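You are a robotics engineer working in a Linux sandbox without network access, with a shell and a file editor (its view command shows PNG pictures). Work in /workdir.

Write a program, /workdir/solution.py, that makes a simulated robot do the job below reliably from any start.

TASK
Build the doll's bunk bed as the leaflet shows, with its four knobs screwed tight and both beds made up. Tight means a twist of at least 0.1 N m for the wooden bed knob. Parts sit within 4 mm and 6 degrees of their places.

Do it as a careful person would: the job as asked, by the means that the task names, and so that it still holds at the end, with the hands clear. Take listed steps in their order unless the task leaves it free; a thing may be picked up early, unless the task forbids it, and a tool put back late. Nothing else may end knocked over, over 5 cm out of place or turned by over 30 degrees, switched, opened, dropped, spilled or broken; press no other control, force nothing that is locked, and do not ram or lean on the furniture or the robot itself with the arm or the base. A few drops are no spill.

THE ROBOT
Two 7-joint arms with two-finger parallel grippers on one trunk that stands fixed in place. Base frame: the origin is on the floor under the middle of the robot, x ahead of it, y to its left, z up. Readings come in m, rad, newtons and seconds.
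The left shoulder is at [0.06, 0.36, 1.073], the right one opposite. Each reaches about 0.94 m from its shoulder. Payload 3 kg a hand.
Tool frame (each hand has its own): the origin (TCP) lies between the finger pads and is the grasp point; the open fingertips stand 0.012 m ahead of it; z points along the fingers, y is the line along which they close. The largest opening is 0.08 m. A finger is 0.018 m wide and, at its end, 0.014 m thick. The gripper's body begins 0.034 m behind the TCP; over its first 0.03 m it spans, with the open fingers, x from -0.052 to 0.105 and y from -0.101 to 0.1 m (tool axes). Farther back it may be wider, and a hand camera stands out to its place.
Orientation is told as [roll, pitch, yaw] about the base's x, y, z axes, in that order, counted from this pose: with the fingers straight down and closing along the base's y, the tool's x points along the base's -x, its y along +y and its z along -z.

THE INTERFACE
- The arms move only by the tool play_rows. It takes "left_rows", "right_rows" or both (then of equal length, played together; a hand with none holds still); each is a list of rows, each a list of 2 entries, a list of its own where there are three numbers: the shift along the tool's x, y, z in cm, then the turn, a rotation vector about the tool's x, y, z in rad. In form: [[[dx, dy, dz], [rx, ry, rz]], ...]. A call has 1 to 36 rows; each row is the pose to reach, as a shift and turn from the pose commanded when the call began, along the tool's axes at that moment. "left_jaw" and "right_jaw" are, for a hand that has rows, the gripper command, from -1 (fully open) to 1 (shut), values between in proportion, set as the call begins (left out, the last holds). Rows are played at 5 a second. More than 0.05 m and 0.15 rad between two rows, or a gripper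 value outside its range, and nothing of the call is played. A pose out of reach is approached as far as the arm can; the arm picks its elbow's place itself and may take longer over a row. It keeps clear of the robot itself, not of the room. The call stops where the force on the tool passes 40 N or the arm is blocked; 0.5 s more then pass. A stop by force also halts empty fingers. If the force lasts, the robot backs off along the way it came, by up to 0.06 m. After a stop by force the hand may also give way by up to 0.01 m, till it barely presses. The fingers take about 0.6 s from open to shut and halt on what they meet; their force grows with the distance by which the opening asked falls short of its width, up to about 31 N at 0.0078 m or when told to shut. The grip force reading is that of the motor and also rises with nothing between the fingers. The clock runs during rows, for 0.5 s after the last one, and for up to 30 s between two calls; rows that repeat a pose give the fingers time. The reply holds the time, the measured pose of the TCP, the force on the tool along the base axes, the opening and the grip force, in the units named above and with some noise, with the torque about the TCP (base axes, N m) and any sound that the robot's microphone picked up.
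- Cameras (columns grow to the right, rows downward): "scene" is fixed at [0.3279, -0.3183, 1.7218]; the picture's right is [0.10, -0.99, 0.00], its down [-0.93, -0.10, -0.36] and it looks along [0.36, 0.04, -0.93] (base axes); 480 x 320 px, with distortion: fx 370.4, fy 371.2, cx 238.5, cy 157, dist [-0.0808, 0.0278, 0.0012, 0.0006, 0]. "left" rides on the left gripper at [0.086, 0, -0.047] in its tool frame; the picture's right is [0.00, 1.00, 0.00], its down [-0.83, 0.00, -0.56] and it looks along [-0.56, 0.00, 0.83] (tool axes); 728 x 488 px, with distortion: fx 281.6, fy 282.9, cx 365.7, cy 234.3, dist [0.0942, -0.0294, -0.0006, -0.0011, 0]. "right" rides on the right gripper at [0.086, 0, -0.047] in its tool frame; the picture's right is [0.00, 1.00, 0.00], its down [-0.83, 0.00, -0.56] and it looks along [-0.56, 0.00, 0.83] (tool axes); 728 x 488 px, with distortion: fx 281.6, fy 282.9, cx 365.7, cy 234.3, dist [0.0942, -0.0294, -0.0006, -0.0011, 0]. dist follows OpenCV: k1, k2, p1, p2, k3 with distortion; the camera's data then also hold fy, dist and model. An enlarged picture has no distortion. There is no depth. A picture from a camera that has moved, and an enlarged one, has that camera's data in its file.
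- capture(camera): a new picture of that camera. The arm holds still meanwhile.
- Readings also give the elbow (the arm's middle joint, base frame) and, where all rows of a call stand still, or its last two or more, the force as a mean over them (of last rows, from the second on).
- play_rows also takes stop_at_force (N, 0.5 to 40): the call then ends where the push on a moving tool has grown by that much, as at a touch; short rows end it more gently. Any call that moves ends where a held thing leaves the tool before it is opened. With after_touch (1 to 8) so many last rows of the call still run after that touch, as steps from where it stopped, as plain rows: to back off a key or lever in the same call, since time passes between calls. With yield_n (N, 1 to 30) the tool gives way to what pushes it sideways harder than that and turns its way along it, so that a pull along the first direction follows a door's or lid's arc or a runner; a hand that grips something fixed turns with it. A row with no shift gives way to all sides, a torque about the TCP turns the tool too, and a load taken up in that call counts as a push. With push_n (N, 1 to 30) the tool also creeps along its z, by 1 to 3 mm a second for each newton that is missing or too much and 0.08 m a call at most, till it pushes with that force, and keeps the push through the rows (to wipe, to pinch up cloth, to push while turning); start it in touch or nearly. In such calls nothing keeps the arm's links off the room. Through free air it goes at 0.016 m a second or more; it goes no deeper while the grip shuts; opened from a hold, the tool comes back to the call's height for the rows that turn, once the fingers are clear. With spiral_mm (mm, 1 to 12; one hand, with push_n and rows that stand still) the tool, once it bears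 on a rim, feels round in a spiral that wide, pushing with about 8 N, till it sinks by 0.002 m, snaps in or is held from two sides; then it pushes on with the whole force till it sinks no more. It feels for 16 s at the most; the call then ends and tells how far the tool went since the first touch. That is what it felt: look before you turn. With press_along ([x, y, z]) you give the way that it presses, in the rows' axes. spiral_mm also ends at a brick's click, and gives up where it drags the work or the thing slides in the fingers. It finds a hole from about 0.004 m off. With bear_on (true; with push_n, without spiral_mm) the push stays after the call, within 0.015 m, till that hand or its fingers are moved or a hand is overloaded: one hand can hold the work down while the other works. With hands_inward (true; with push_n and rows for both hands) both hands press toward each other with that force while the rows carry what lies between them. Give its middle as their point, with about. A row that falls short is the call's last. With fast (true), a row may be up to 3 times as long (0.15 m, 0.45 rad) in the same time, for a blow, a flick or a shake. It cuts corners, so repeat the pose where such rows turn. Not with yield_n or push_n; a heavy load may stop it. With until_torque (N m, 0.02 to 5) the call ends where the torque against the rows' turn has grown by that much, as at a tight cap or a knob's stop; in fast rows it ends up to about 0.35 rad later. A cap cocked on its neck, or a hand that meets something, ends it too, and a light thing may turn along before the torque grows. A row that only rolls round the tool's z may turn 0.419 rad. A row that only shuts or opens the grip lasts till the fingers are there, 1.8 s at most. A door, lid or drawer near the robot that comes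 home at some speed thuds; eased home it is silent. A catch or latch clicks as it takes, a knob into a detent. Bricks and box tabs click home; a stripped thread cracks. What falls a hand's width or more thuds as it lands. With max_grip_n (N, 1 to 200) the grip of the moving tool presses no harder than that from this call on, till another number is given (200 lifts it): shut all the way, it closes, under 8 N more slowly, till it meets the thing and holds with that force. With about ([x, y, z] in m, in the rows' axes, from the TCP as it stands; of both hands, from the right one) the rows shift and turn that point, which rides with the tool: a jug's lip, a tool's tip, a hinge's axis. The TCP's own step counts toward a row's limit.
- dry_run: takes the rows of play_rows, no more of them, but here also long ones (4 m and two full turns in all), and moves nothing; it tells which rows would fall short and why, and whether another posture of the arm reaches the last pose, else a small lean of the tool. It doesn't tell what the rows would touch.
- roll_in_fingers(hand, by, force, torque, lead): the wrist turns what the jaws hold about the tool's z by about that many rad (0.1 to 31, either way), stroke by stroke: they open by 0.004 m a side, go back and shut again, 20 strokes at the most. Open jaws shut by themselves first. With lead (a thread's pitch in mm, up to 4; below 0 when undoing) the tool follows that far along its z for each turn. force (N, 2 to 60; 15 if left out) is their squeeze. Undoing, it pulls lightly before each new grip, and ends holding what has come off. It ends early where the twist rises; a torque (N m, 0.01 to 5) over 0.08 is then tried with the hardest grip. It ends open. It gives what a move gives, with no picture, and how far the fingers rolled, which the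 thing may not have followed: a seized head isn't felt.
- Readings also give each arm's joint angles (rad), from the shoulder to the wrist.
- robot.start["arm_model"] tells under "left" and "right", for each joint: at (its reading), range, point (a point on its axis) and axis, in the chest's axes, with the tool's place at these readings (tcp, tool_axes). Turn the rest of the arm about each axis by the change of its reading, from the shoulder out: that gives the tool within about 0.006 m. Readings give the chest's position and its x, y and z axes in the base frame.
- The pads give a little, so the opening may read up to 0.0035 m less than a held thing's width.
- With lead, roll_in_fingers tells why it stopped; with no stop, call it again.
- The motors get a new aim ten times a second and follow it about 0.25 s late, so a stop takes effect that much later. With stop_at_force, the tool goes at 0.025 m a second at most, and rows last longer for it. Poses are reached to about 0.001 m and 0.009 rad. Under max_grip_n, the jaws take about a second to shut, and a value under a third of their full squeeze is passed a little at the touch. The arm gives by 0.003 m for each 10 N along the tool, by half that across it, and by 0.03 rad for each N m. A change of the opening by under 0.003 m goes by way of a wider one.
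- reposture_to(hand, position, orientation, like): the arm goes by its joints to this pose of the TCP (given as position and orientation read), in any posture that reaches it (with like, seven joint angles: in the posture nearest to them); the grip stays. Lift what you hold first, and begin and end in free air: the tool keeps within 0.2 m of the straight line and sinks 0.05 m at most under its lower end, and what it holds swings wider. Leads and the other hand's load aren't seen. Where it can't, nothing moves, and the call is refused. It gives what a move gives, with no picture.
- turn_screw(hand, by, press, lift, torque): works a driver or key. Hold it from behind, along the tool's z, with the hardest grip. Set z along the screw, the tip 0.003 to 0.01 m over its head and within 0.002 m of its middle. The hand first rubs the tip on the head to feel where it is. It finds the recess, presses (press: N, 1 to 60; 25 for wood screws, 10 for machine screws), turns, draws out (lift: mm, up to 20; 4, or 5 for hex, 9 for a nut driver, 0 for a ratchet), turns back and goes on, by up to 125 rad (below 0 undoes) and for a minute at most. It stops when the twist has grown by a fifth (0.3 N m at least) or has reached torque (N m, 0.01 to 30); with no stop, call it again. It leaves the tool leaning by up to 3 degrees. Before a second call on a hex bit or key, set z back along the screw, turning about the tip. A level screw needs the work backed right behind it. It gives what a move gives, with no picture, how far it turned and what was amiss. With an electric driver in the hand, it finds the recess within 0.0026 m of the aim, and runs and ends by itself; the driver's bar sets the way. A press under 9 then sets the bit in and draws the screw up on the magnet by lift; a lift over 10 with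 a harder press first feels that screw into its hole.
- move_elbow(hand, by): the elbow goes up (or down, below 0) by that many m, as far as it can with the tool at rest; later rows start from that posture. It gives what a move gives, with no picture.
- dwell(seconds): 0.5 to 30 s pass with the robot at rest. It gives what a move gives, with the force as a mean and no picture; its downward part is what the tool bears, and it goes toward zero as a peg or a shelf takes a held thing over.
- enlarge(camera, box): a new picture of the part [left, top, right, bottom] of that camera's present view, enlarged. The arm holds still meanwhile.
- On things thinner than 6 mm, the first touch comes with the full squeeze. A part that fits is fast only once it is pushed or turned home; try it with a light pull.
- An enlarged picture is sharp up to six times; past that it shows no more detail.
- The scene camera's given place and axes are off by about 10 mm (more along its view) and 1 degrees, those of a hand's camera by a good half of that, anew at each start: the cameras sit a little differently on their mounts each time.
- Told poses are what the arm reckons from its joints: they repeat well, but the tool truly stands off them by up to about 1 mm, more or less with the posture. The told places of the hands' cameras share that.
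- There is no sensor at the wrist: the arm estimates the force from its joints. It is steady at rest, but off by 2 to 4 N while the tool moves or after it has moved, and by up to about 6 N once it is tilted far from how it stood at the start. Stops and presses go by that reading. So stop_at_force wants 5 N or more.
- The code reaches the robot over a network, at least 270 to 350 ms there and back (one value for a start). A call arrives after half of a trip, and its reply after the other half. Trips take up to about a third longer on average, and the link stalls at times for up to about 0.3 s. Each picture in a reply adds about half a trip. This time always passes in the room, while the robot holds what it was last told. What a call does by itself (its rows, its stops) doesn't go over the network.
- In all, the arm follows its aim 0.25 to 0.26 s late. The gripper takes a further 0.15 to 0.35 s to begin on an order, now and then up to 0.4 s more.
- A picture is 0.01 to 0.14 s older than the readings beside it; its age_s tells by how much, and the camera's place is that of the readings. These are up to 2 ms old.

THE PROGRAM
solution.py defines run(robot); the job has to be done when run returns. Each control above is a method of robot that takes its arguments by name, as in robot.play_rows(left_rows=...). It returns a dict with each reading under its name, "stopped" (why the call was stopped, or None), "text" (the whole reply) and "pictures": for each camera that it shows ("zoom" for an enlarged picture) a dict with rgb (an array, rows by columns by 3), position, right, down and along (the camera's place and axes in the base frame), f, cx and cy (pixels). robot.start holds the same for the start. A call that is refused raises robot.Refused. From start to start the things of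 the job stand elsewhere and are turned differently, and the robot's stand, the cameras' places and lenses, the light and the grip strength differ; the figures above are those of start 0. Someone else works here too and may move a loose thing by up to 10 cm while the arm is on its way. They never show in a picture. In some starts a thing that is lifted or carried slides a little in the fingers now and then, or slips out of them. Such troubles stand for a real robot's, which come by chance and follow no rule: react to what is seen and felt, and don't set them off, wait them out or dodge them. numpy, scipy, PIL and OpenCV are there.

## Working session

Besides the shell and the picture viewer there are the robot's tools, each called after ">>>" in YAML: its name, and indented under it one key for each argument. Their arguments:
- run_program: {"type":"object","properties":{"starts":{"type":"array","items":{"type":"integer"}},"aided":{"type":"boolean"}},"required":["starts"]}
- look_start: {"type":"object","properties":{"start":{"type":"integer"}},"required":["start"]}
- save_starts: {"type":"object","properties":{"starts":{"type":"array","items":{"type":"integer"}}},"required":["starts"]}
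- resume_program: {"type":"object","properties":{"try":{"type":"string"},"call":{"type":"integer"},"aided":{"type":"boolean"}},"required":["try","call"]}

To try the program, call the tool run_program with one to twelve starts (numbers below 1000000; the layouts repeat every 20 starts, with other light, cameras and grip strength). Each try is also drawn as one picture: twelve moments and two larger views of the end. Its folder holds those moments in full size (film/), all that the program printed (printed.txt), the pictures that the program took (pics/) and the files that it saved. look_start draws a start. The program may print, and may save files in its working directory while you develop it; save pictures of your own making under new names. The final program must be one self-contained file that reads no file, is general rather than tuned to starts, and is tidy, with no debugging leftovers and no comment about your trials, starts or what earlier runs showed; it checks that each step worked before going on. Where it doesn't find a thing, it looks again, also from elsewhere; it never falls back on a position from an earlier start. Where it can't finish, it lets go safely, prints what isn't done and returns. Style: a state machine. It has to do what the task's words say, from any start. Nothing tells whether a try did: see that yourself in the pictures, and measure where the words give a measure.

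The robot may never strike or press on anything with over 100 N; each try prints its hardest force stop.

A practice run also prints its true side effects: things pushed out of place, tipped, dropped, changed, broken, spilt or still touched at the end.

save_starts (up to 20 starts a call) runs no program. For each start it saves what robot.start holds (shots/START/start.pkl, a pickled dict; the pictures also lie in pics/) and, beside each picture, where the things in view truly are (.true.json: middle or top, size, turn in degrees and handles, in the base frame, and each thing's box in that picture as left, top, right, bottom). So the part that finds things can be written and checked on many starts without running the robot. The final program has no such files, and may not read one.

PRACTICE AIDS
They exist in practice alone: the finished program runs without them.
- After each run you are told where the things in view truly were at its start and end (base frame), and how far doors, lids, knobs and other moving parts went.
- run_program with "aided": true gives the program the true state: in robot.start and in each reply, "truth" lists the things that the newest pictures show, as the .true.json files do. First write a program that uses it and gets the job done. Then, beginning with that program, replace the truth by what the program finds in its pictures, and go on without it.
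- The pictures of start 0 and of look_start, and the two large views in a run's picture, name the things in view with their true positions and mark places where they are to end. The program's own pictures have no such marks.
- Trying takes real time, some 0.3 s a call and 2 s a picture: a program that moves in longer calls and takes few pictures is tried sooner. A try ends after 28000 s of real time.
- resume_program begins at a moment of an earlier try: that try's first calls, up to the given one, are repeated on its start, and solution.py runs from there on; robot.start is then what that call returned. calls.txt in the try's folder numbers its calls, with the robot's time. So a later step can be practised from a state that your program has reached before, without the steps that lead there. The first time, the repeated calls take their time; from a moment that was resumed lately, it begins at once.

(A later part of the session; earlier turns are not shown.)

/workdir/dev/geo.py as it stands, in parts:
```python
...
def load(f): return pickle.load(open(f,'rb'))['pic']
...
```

View /workdir/pics/m1.png

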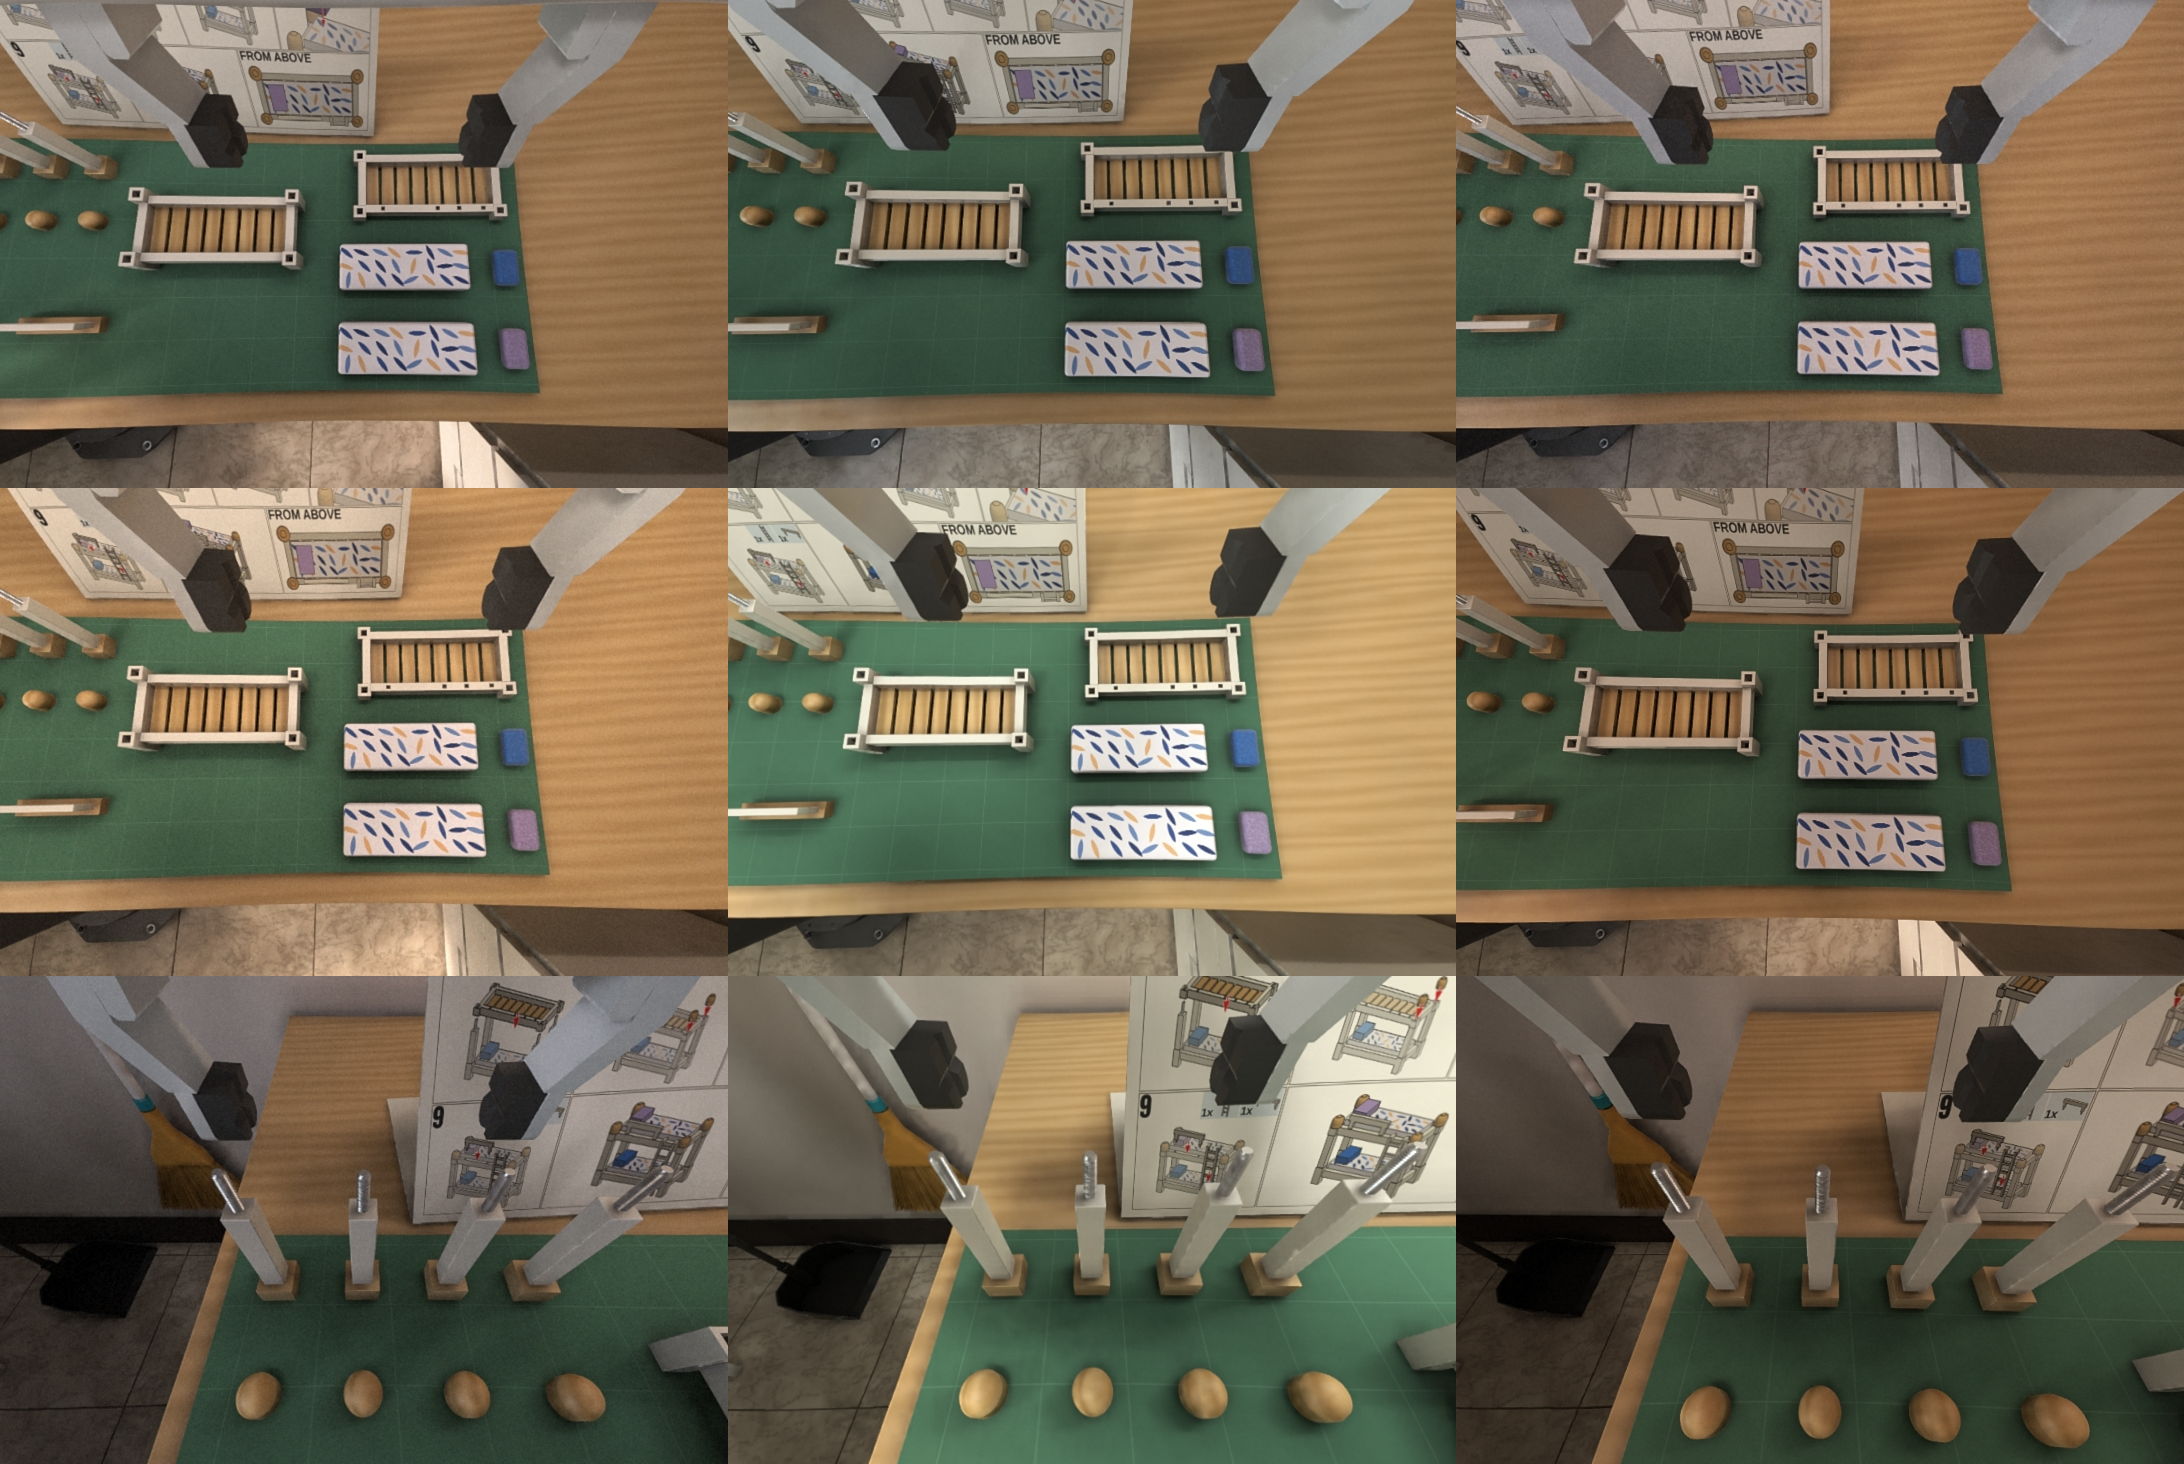

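```bash
mkdir -p /workdir/src; cd /workdir; cat > src/a_models.py <<'E'
"""Builds the doll's bunk bed with a two-armed robot.

Lengths are in mm and poses are 4 x 4 matrices in the robot's base frame, unless said otherwise.
The bed's own x runs from the head end to the foot end, its y from the front to the back.
"""
import itertools

import cv2
import numpy as np
from scipy.optimize import least_squares
from scipy.spatial import ConvexHull
from scipy.spatial.transform import Rotation


# ---------------------------------------------------------------- poses

def shift(x=0.0, y=0.0, z=0.0):
    pose = np.eye(4)
    pose[:3, 3] = x, y, z
    return pose


def turn(x=0.0, y=0.0, z=0.0):
    """The pose that turns by a rotation vector given in degrees."""
    pose = np.eye(4)
    pose[:3, :3] = Rotation.from_rotvec([x, y, z], degrees=True).as_matrix()
    return pose


def nudge(step):
    """The pose for a shift and a rotation vector in degrees, six numbers in all."""
    return shift(*step[:3]) @ turn(*step[3:])


def inverse(pose):
    return np.linalg.inv(pose)


def place(pose, points):
    return np.asarray(points, float) @ pose[:3, :3].T + pose[:3, 3]


def unit(vectors):
    return vectors / np.maximum(np.linalg.norm(vectors, axis=-1, keepdims=True), 1e-9)


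def rotation_vector(pose):
    return Rotation.from_matrix(pose[:3, :3]).as_rotvec(degrees=True)


def difference(a, b):
    """The distance and the angle between two poses."""
    step = inverse(a) @ b
    return np.linalg.norm(step[:3, 3]), np.linalg.norm(rotation_vector(step))


def heading(vector):
    return np.degrees(np.arctan2(vector[1], vector[0]))


# ---------------------------------------------------------------- shapes of the parts

GREEN, WHITE, WOOD, HOLE, METAL, CLOTH, BLUE, PURPLE, ROBOT, UNKNOWN = range(10)


class Shape:
    """A convex piece of one colour."""

    def __init__(self, colour, corners):
        hull = ConvexHull(corners)
        self.colour = colour
        self.corners = hull.points[hull.vertices]
        self.planes = np.unique(hull.equations.round(4), axis=0)
        self.triangles = hull.points[hull.simplices]

    def surface(self, spacing):
        points = []
        for a, b, c in self.triangles:
            a, b, c = min(((a, b, c), (b, c, a), (c, a, b)), key=lambda t: np.linalg.norm(t[1] - t[2]))
            s, t = (np.linspace(0, 1, int(np.linalg.norm(e) / spacing) + 2) for e in (b - a, c - b))
            points.append((a + s[:, None, None] * (b - a + t[None, :, None] * (c - b))).reshape(-1, 3))
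        return np.vstack(points)


def box(colour, x, y, z):
    return Shape(colour, list(itertools.product(x, y, z)))


def block(colour, x, y, length, width, z):
    return box(colour, (x - length / 2, x + length / 2), (y - width / 2, y + width / 2), z)


def hole(x, y, width, z):
    return block(HOLE, x, y, width, width, (z - 0.5, z + 0.05))


def turned(colour, profile, x=0.0, y=0.0):
    angles = np.linspace(0, 2 * np.pi, 16, endpoint=False)
    return Shape(colour, [(x + r * np.cos(a), y + r * np.sin(a), z) for r, z in profile for a in angles])


def cushion(colour, size, radius):
    core = np.array(size) / 2 - radius
    bulges = unit(np.array([d for d in itertools.product((0, 1), repeat=3) if any(d)], float))
    signs = np.array(list(itertools.product((-1, 1), repeat=3)))
    return Shape(colour, (signs[:, None] * (core + radius * bulges)).reshape(-1, 3) + (0, 0, size[2] / 2))


class Model:
    """A rigid set of shapes; its origin is in the middle of its foot."""

    def __init__(self, shapes, twins=()):
        self.shapes = shapes
        self.twins = [np.eye(4), *twins]
        self.colours = np.array([s.colour for s in shapes])
        self.planes = np.vstack([s.planes for s in shapes])
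        self.first_plane = np.cumsum([0] + [len(s.planes) for s in shapes[:-1]])
        self.corners = np.vstack([s.corners for s in shapes])
        self.middle = (self.corners.min(0) + self.corners.max(0)) / 2
        self.radius = np.linalg.norm(self.corners - self.middle, axis=1).max()
        self._points = None

    @property
    def points(self):
        """Points spread over the surface, for clearance checks."""
        if self._points is None:
            points = np.vstack([s.surface(3.0) for s in self.shapes])
            self._points = points[np.unique(np.round(points / 2.5), axis=0, return_index=True)[1]]
        return self._points

    def cast(self, origins, rays):
        """For each ray the distance to the first shape that it meets (inf for none) and that shape's number."""
        slope = rays @ self.planes[:, :3].T
        slope[np.abs(slope) < 1e-9] = 1e-9
        reach = -(origins @ self.planes[:, :3].T + self.planes[:, 3]) / slope
        enter = np.maximum.reduceat(np.where(slope < 0, reach, -np.inf), self.first_plane, axis=1)
        leave = np.minimum.reduceat(np.where(slope > 0, reach, np.inf), self.first_plane, axis=1)
        distance = np.where((enter < leave) & (enter > 0), enter, np.inf)
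        return distance.min(1), distance.argmin(1)


CORNERS = [(89, 38), (-89, 38), (89, -38), (-89, -38)]
HALF_TURN = [turn(z=180)]
QUARTER_TURNS = [turn(z=a) for a in (90, 180, 270)]


def frame_shapes(height, rail_z, socket):
    rails = (rail_z, rail_z + 16)
    shapes = [block(WHITE, x, y, 16, 16, (0, height)) for x, y in CORNERS]
    shapes += [hole(x, y, socket, height) for x, y in CORNERS]
    shapes += [block(WHITE, 0, y, 162, 10, rails) for y in (-35, 35)]
    shapes += [block(WHITE, x, 0, 10, 60, rails) for x in (-86, 86)]
    return shapes + [block(WOOD, 20 * (i - 3.5), 0, 16, 60, (rail_z, rail_z + 4)) for i in range(8)]


def ladder_shapes():
    shapes = [block(WHITE, 0, -5, 24, 5, (top - 5, top)) for top in range(27, 128, 25)]
    for x in (-15, 15):
        shapes += [block(WHITE, x, -5, 6, 6, (0, 131)), block(WHITE, x, 0, 6, 16, (131, 137)),
                   block(WOOD, x, 5, 4.4, 4.4, (123, 131))]
    return shapes


def guard_rail_shapes():
    shapes = [block(WHITE, 0, 0, 86, 7, (26, 37))]
    for x in (-35, 35):
        shapes += [block(WHITE, x, 0, 8, 7, (10, 26)), block(WOOD, x, 0, 4.4, 4.4, (0, 10))]
    return shapes


BOARD = Model([block(GREEN, 0, 0, 760, 320, (-9, 0))])
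LOWER_FRAME = Model(frame_shapes(40, 17, 8.6), HALF_TURN)
UPPER_FRAME = Model(frame_shapes(16, 0, 8) + [hole(x, -35, 5.2, 16) for x in (-60, 10, 37, 67)])
MATTRESS = Model([cushion(CLOTH, (158, 56, 22), 4)], HALF_TURN)
BLUE_PILLOW = Model([cushion(BLUE, (28, 44, 16), 6)], HALF_TURN)
PURPLE_PILLOW = Model([cushion(PURPLE, (28, 44, 16), 6)], HALF_TURN)
POST = Model([block(WOOD, 0, 0, 8, 8, (0, 15)), block(WHITE, 0, 0, 14, 14, (15, 90)),
              turned(METAL, [(3, 90), (3, 112), (1.5, 114)])], QUARTER_TURNS)
KNOB = Model([turned(WOOD, [(11, 0), (11, 11), (10, 14.5), (7.5, 17.7), (3.5, 19.7)])],
             [turn(z=a) for a in range(15, 360, 15)])
LADDER = Model(ladder_shapes())
GUARD_RAIL = Model(guard_rail_shapes(), HALF_TURN)
POST_HOLDER = Model([block(WOOD, 0, 0, 24, 24, (0, 17))])
LADDER_HOLDER = Model([block(WOOD, 0, -5, 50, 20, (0, 27))])
RAIL_HOLDER = Model([block(WOOD, 0, 0, 90, 16, (0, 12))])


class Thing:
    def __init__(self, name, model, pose):
        self.name, self.model, self.pose = name, model, pose
E
cat > dev/t.py <<'E'
import sys,pickle,glob,importlib,os
sys.path.insert(0,'/workdir/dev')
import numpy as np, cv2
np.set_printoptions(precision=2,suppress=True,linewidth=200)
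for f in sorted(glob.glob('/workdir/src/[a-y]_*.py')): exec(compile(open(f).read(),f,'exec'))
BP=shift(647,-222.5,729)@turn(z=-45)
def true_scene():
    T=[Thing('board',BOARD,BP),Thing('lower',LOWER_FRAME,BP@shift(0,30)),Thing('upper',UPPER_FRAME,BP@shift(260,95)),
     Thing('ma',MATTRESS,BP@shift(225,-15)),Thing('mb',MATTRESS,BP@shift(225,-110)),Thing('blue',BLUE_PILLOW,BP@shift(351,-15)),Thing('purple',PURPLE_PILLOW,BP@shift(351,-110)),
     Thing('rail',GUARD_RAIL,BP@shift(-175,-80,2)),Thing('railh',RAIL_HOLDER,BP@shift(-175,-80)),Thing('ladder',LADDER,BP@shift(-310,-85)),Thing('ladderh',LADDER_HOLDER,BP@shift(-310,-85))]
    for u in (-340,-280,-220,-160):
        T+=[Thing('post',POST,BP@shift(u,115,2)),Thing('posth',POST_HOLDER,BP@shift(u,115)),Thing('knob',KNOB,BP@shift(u,45))]
    return T
def loadpic(f): return pickle.load(open(f,'rb'))['pic']
def loadall(f): return pickle.load(open(f,'rb'))
E
cat > src/b_vision.py <<'E'


# ---------------------------------------------------------------- seeing

class View:
    """A picture without distortion, and the pose of the camera that took it."""

    def __init__(self, picture, correction=np.eye(4)):
        self.focus = np.array([picture["f"], picture.get("fy", picture["f"])], float)
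        self.centre = np.array([picture["cx"], picture["cy"]], float)
        rgb = np.ascontiguousarray(picture["rgb"])
        if "dist" in picture:
            lens = np.array([[self.focus[0], 0, self.centre[0]], [0, self.focus[1], self.centre[1]], [0, 0, 1]])
            rgb = cv2.undistort(rgb, lens, np.array(picture["dist"], float))
        self.rgb = cv2.GaussianBlur(rgb.astype(np.float32), (0, 0), 0.7)
        self.size = np.array(rgb.shape[1::-1])
        self.told = shift(*(1000 * np.array(picture["position"])))
        axes = np.column_stack([picture["right"], picture["down"], picture["along"]])
        self.told[:3, :3] = Rotation.from_matrix(axes).as_matrix()
        self.pose = self.told @ correction

    def project(self, points):
        """The pixels of points, and their depths."""
        local = place(inverse(self.pose), points)
        return local[..., :2] / np.maximum(local[..., 2:], 1e-3) * self.focus + self.centre, local[..., 2]

    def rays(self, pixels):
        local = np.column_stack([(pixels - self.centre) / self.focus, np.ones(len(pixels))])
        return unit(local @ self.pose[:3, :3].T)

    def holds(self, pixels, margin=2):
        return ((pixels > margin) & (pixels < self.size - 1 - margin)).all(-1)

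    def sample(self, pixels):
        return cv2.remap(self.rgb, pixels.astype(np.float32), None, cv2.INTER_LINEAR,
                         borderMode=cv2.BORDER_REPLICATE)

    def first_hits(self, pixels, things):
        """What the pixels should show: the distance, the thing's number (-1 for none) and the colour."""
        eye, rays = self.pose[:3, 3], self.rays(pixels)
        distance = np.full(len(rays), np.inf)
        owner, colour = np.full(len(rays), -1), np.full(len(rays), UNKNOWN)
        for number, thing in enumerate(things):
            towards = place(thing.pose, thing.model.middle) - eye
            near = np.flatnonzero(np.linalg.norm(np.cross(rays, towards), axis=1) < thing.model.radius)
            if len(near):
                reach, shape = thing.model.cast(place(inverse(thing.pose), eye), rays[near] @ thing.pose[:3, :3])
                first = reach < distance[near]
                near = near[first]
                distance[near], owner[near], colour[near] = reach[first], number, thing.model.colours[shape[first]]
        return distance, owner, colour
E
cat > dev/v1.py <<'E'
exec(open('/workdir/dev/t.py').read())
c=np.load('/workdir/dev/c0.npy'); C=nudge(np.r_[c[:3]*1000,np.degrees(c[3:])])
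S=true_scene()
def overlay(v,S):
    w,h=v.size
    px=np.stack(np.meshgrid(np.arange(w),np.arange(h)),-1).reshape(-1,2).astype(float)
    col=np.concatenate([v.first_hits(px[i:i+30000],S)[2] for i in range(0,len(px),30000)]).reshape(h,w)
    im=v.rgb.clip(0,255).astype(np.uint8)
    e=np.zeros((h,w),bool); e[:-1]|=col[:-1]!=col[1:]; e[:,:-1]|=col[:,:-1]!=col[:,1:]
    im[e]=(255,0,0)
    return im[::-1,::-1,::-1]
if __name__=='__main__':
    ims=[]
    for n in sys.argv[1:]:
        v=View(loadpic(f'/workdir/runs/004_start0/{n}.pkl'),C)
        ims.append(cv2.resize(overlay(v,S),(728,488)))
    while len(ims)%3: ims.append(ims[0]*0)
    cv2.imwrite('/workdir/pics/m1.png',np.vstack([np.hstack(ims[i:i+3]) for i in range(0,len(ims),3)]))
E
time python dev/v1.py ladder_0 ladder_1 ladder_2 posts_0 posts_1 posts_2 rail_0 rail_1 posts_3
```

```text
real	0m5.471s
user	0m9.506s
sys	0m0.487s
```

View /workdir/pics/m1.png

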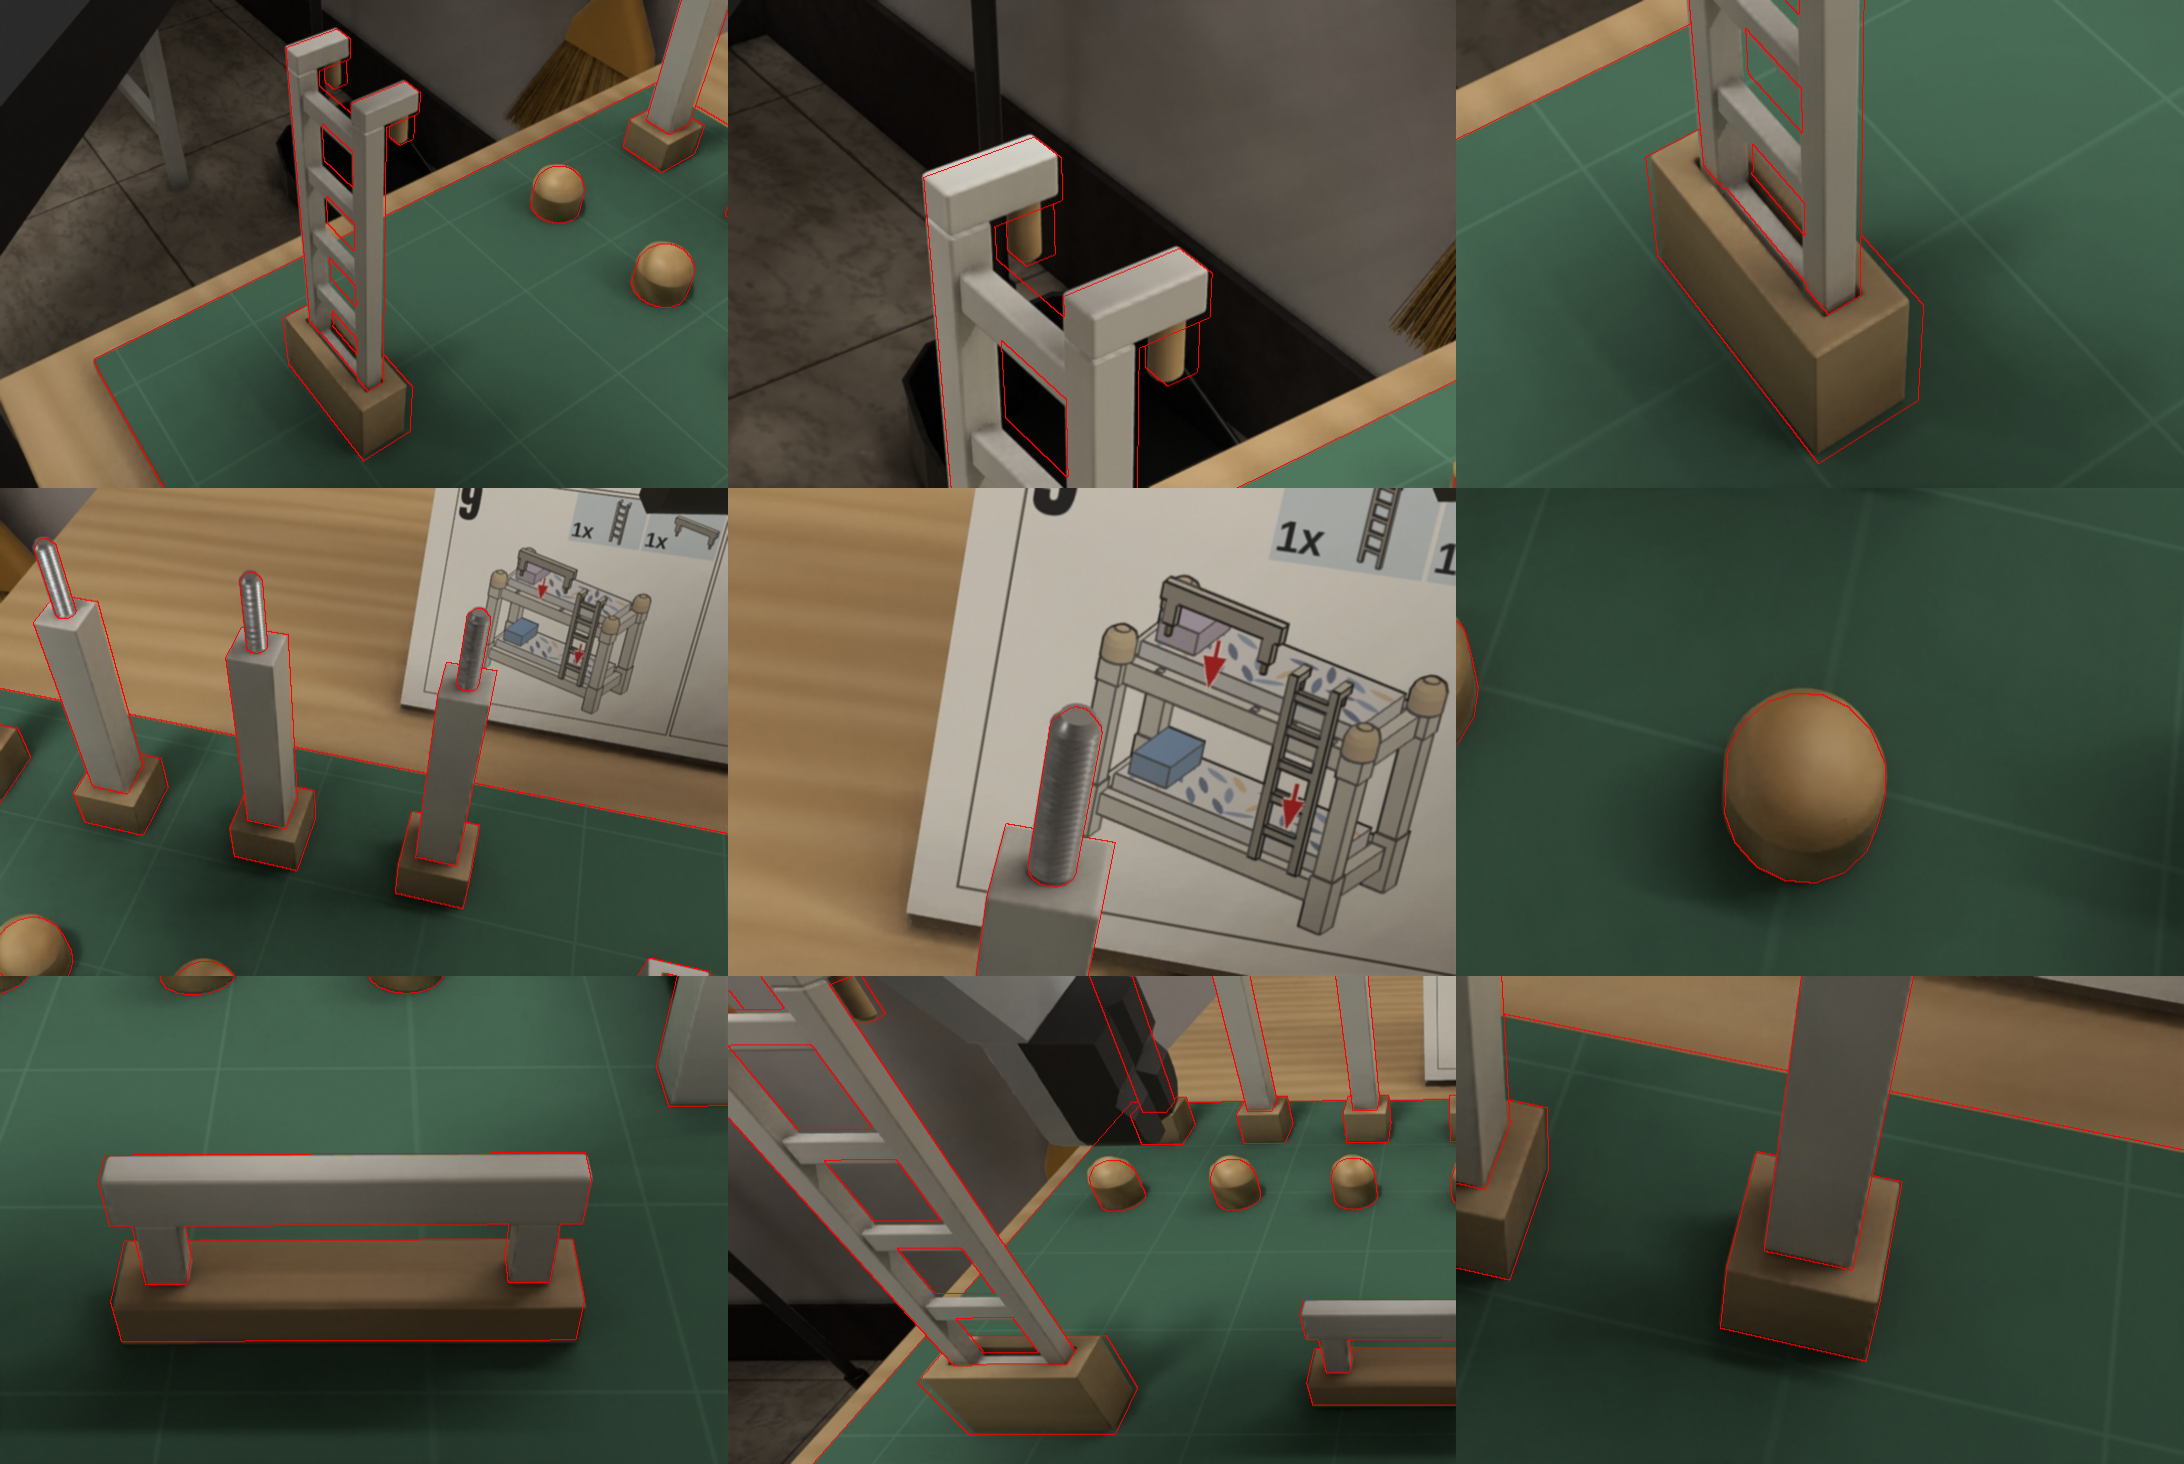

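```bash
cd /workdir; sed -i 's/LADDER_HOLDER = Model(\[block(WOOD, 0, -5, 50, 20, (0, 27))\])/LADDER_HOLDER = Model([block(WOOD, 0, -5, 48, 17, (0, 27))])/; s/block(WOOD, x, 5, 4.4, 4.4, (123, 131))/turned(WOOD, [(2, 123), (2, 131)], x, 5)/; s/block(WOOD, x, 0, 4.4, 4.4, (0, 10))/turned(WOOD, [(2, 0), (2, 10)], x)/; s/\[(11, 0), (11, 11), (10, 14.5), (7.5, 17.7), (3.5, 19.7)\]/[(11, 0), (11, 13), (10, 16), (7.5, 18.5), (3.5, 20)]/' src/a_models.py; python dev/v1.py lower_0 lower_1 lower_2 upper_0 upper_1 upper_2 matt_0 matt_1 posts_2
```

```text
(no output)
```

View /workdir/pics/m1.png

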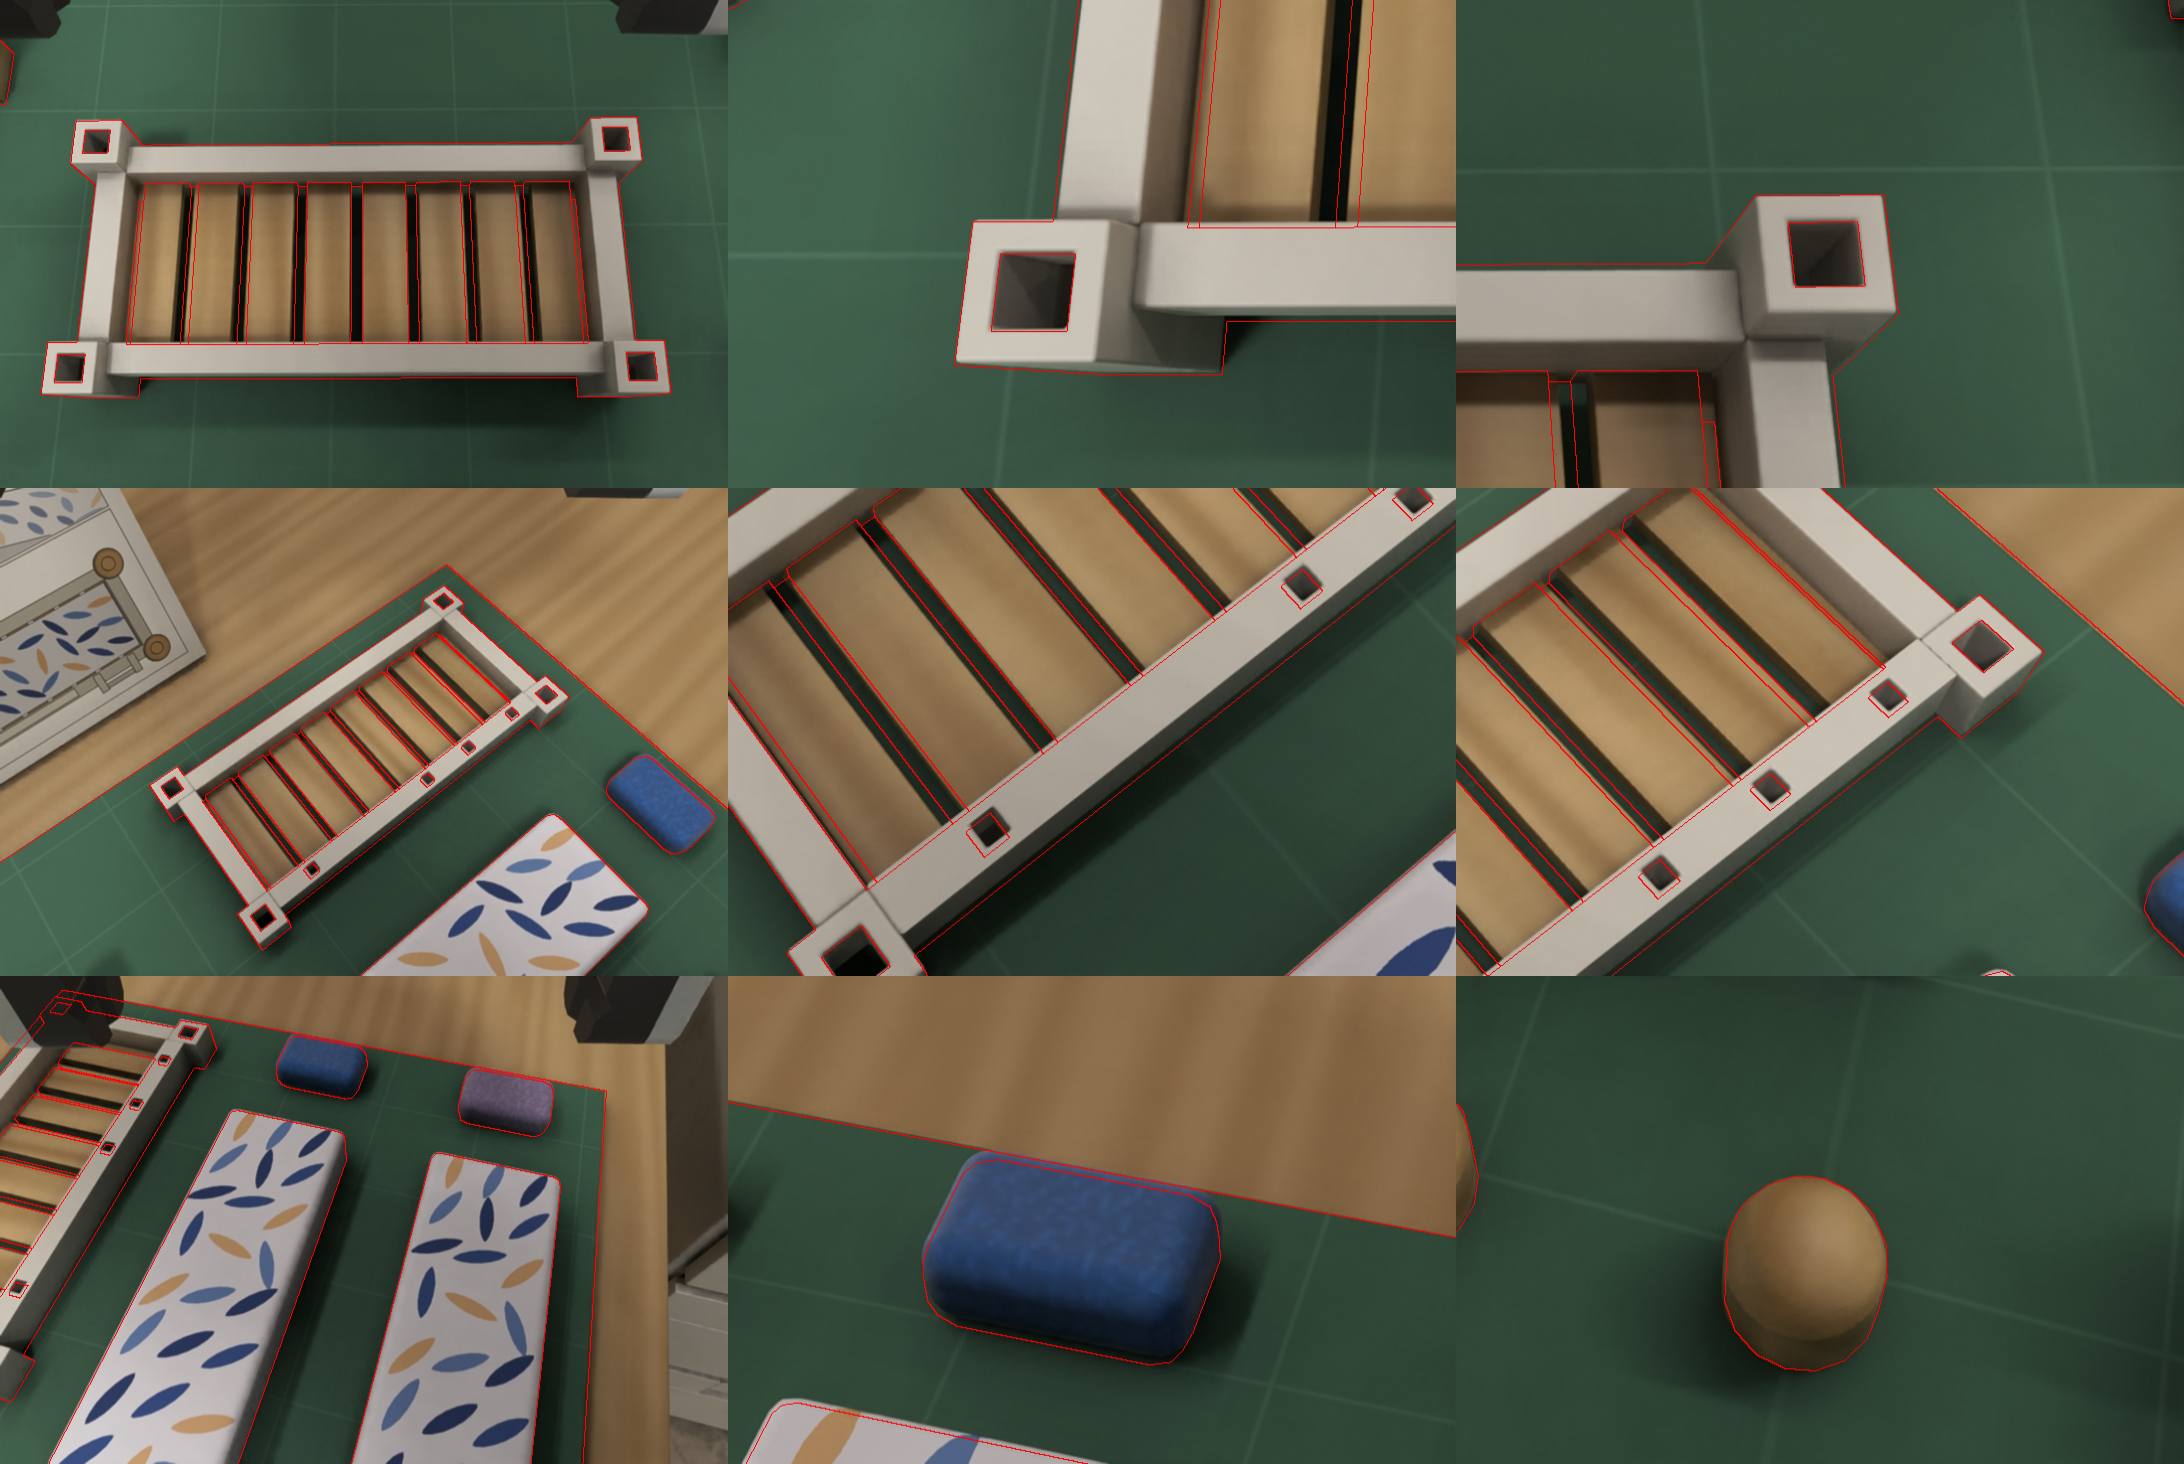

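```bash
cd /workdir; sed -i 's/block(WOOD, 20 \* (i - 3.5), 0, 16, 60,/block(WOOD, 20.7 * (i - 3.5), 0, 17, 60,/' src/a_models.py; cat > dev/v2.py <<'E'
exec(open('/workdir/dev/t.py').read())
c=np.load('/workdir/dev/c0.npy'); C=nudge(np.r_[c[:3]*1000,np.degrees(c[3:])])
S=true_scene()
names='GREEN WHITE WOOD HOLE METAL CLOTH BLUE PURPLE'.split()
D={k:[] for k in range(8)}
for n in 'lower_0 lower_1 lower_2 lowers_0 upper_0 upper_1 upper_2 matt_1 posts_0 posts_1 posts_2 ladder_0 ladder_2 rail_0'.split():
    v=View(loadpic(f'/workdir/runs/004_start0/{n}.pkl'),C); w,h=v.size
    px=np.stack(np.meshgrid(np.arange(0,w,3),np.arange(0,h,3)),-1); sh=px.shape[:2]
    col=v.first_hits(px.reshape(-1,2).astype(float),S)[2].reshape(sh)
    rgb=v.rgb[::3,::3]
    for k in range(8):
        m=cv2.erode((col==k).astype(np.uint8),np.ones((5,5),np.uint8))>0
        D[k].append(rgb[m])
for k in range(8):
    x=np.vstack(D[k])+6
    a=np.log(x[:,0]/x[:,1]); b=np.log(x[:,2]/x[:,1]); l=np.log(x.mean(1))
    q=[2,16,50,84,98]
    print(names[k],len(x),'a',np.percentile(a,q),'b',np.percentile(b,q),'l',np.percentile(l,q))
E
python dev/v2.py; python - <<'E'
import pickle,numpy as np
np.set_printoptions(precision=2,suppress=True)
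for s in (1,2,3,4,16,17):
    im=pickle.load(open(f'/workdir/runs/012_start{s}/o1.pkl','rb'))['pic']['rgb'][::-1,::-1].astype(float)+6
    g=np.median(im[300:360,150:300].reshape(-1,3),0); m=im[335:360,350:460].reshape(-1,3); m=np.median(m[m.sum(1)>np.median(m.sum(1))],0); t=np.median(im[200:300,600:700].reshape(-1,3),0)
    print(s,[ (np.log([x[0]/x[1],x[2]/x[1],x.mean()])) for x in (g,m,t)])
E
```

```text
GREEN 255538 a [-0.38 -0.37 -0.35 -0.33 -0.31] b [-0.26 -0.23 -0.22 -0.21 -0.2 ] l [3.38 4.03 4.23 4.44 4.55]
WHITE 49839 a [-0.05  0.03  0.04  0.06  0.15] b [-0.2  -0.13 -0.08 -0.07 -0.06] l [3.99 4.4  4.99 5.25 5.31]
WOOD 48492 a [0.14 0.18 0.2  0.23 0.25] b [-0.46 -0.39 -0.35 -0.32 -0.28] l [3.74 4.34 4.77 4.92 5.01]
HOLE 1170 a [-0.21  0.04  0.06  0.08  0.09] b [-0.23 -0.14 -0.12 -0.1  -0.08] l [2.25 3.53 3.82 4.19 4.34]
METAL 808 a [0.01 0.04 0.05 0.06 0.06] b [-0.08 -0.07 -0.06 -0.05 -0.01] l [4.18 4.24 4.4  4.73 5.08]
CLOTH 4529 a [-0.27 -0.06  0.04  0.04  0.25] b [-0.35 -0.    0.    0.19  0.47] l [4.23 4.85 5.19 5.26 5.32]
BLUE 5013 a [-0.45 -0.42 -0.33 -0.27 -0.2 ] b [0.12 0.33 0.37 0.43 0.45] l [3.14 3.48 4.36 4.47 4.63]
1 [array([-0.32, -0.22,  4.3 ]), array([0.07, 0.01, 5.25]), array([ 0.26, -0.36,  4.75])]
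2 [array([-0.35, -0.23,  4.25]), array([ 0.05, -0.01,  5.22]), array([ 0.25, -0.37,  4.74])]
3 [array([-0.31, -0.23,  4.3 ]), array([ 0.09, -0.01,  5.27]), array([ 0.29, -0.38,  4.8 ])]
4 [array([-0.28, -0.28,  4.43]), array([ 0.1 , -0.05,  5.41]), array([ 0.28, -0.43,  4.97])]
16 [array([-0.38, -0.25,  4.55]), array([ 0.01, -0.02,  5.52]), array([ 0.19, -0.39,  5.12])]
17 [array([-0.25, -0.29,  4.21]), array([ 0.12, -0.06,  5.12]), array([ 0.32, -0.43,  4.67])]Traceback (most recent call last):
  File "/workdir/dev/v2.py", line 18, in <module>
    print(names[k],len(x),'a',np.percentile(a,q),'b',np.percentile(b,q),'l',np.percentile(l,q))
                              ~~~~~~~~~~~~~^^^^^
    return _quantile_unchecked(
        a, q, axis, out, overwrite_input, method, keepdims, weights)
    return _ureduce(a,
                    func=_quantile_ureduce_func,
    ...<5 lines>...
                    overwrite_input=overwrite_input,
                    method=method)
    r = func(a, **kwargs)
    result = _quantile(arr,
                       quantiles=q,
    ...<2 lines>...
                       out=out,
                       weights=wgt)
    slices_having_nans = np.isnan(arr[-1, ...])
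                                  ~~~^^^^^^^^^
IndexError: index -1 is out of bounds for axis 0 with size 0
```

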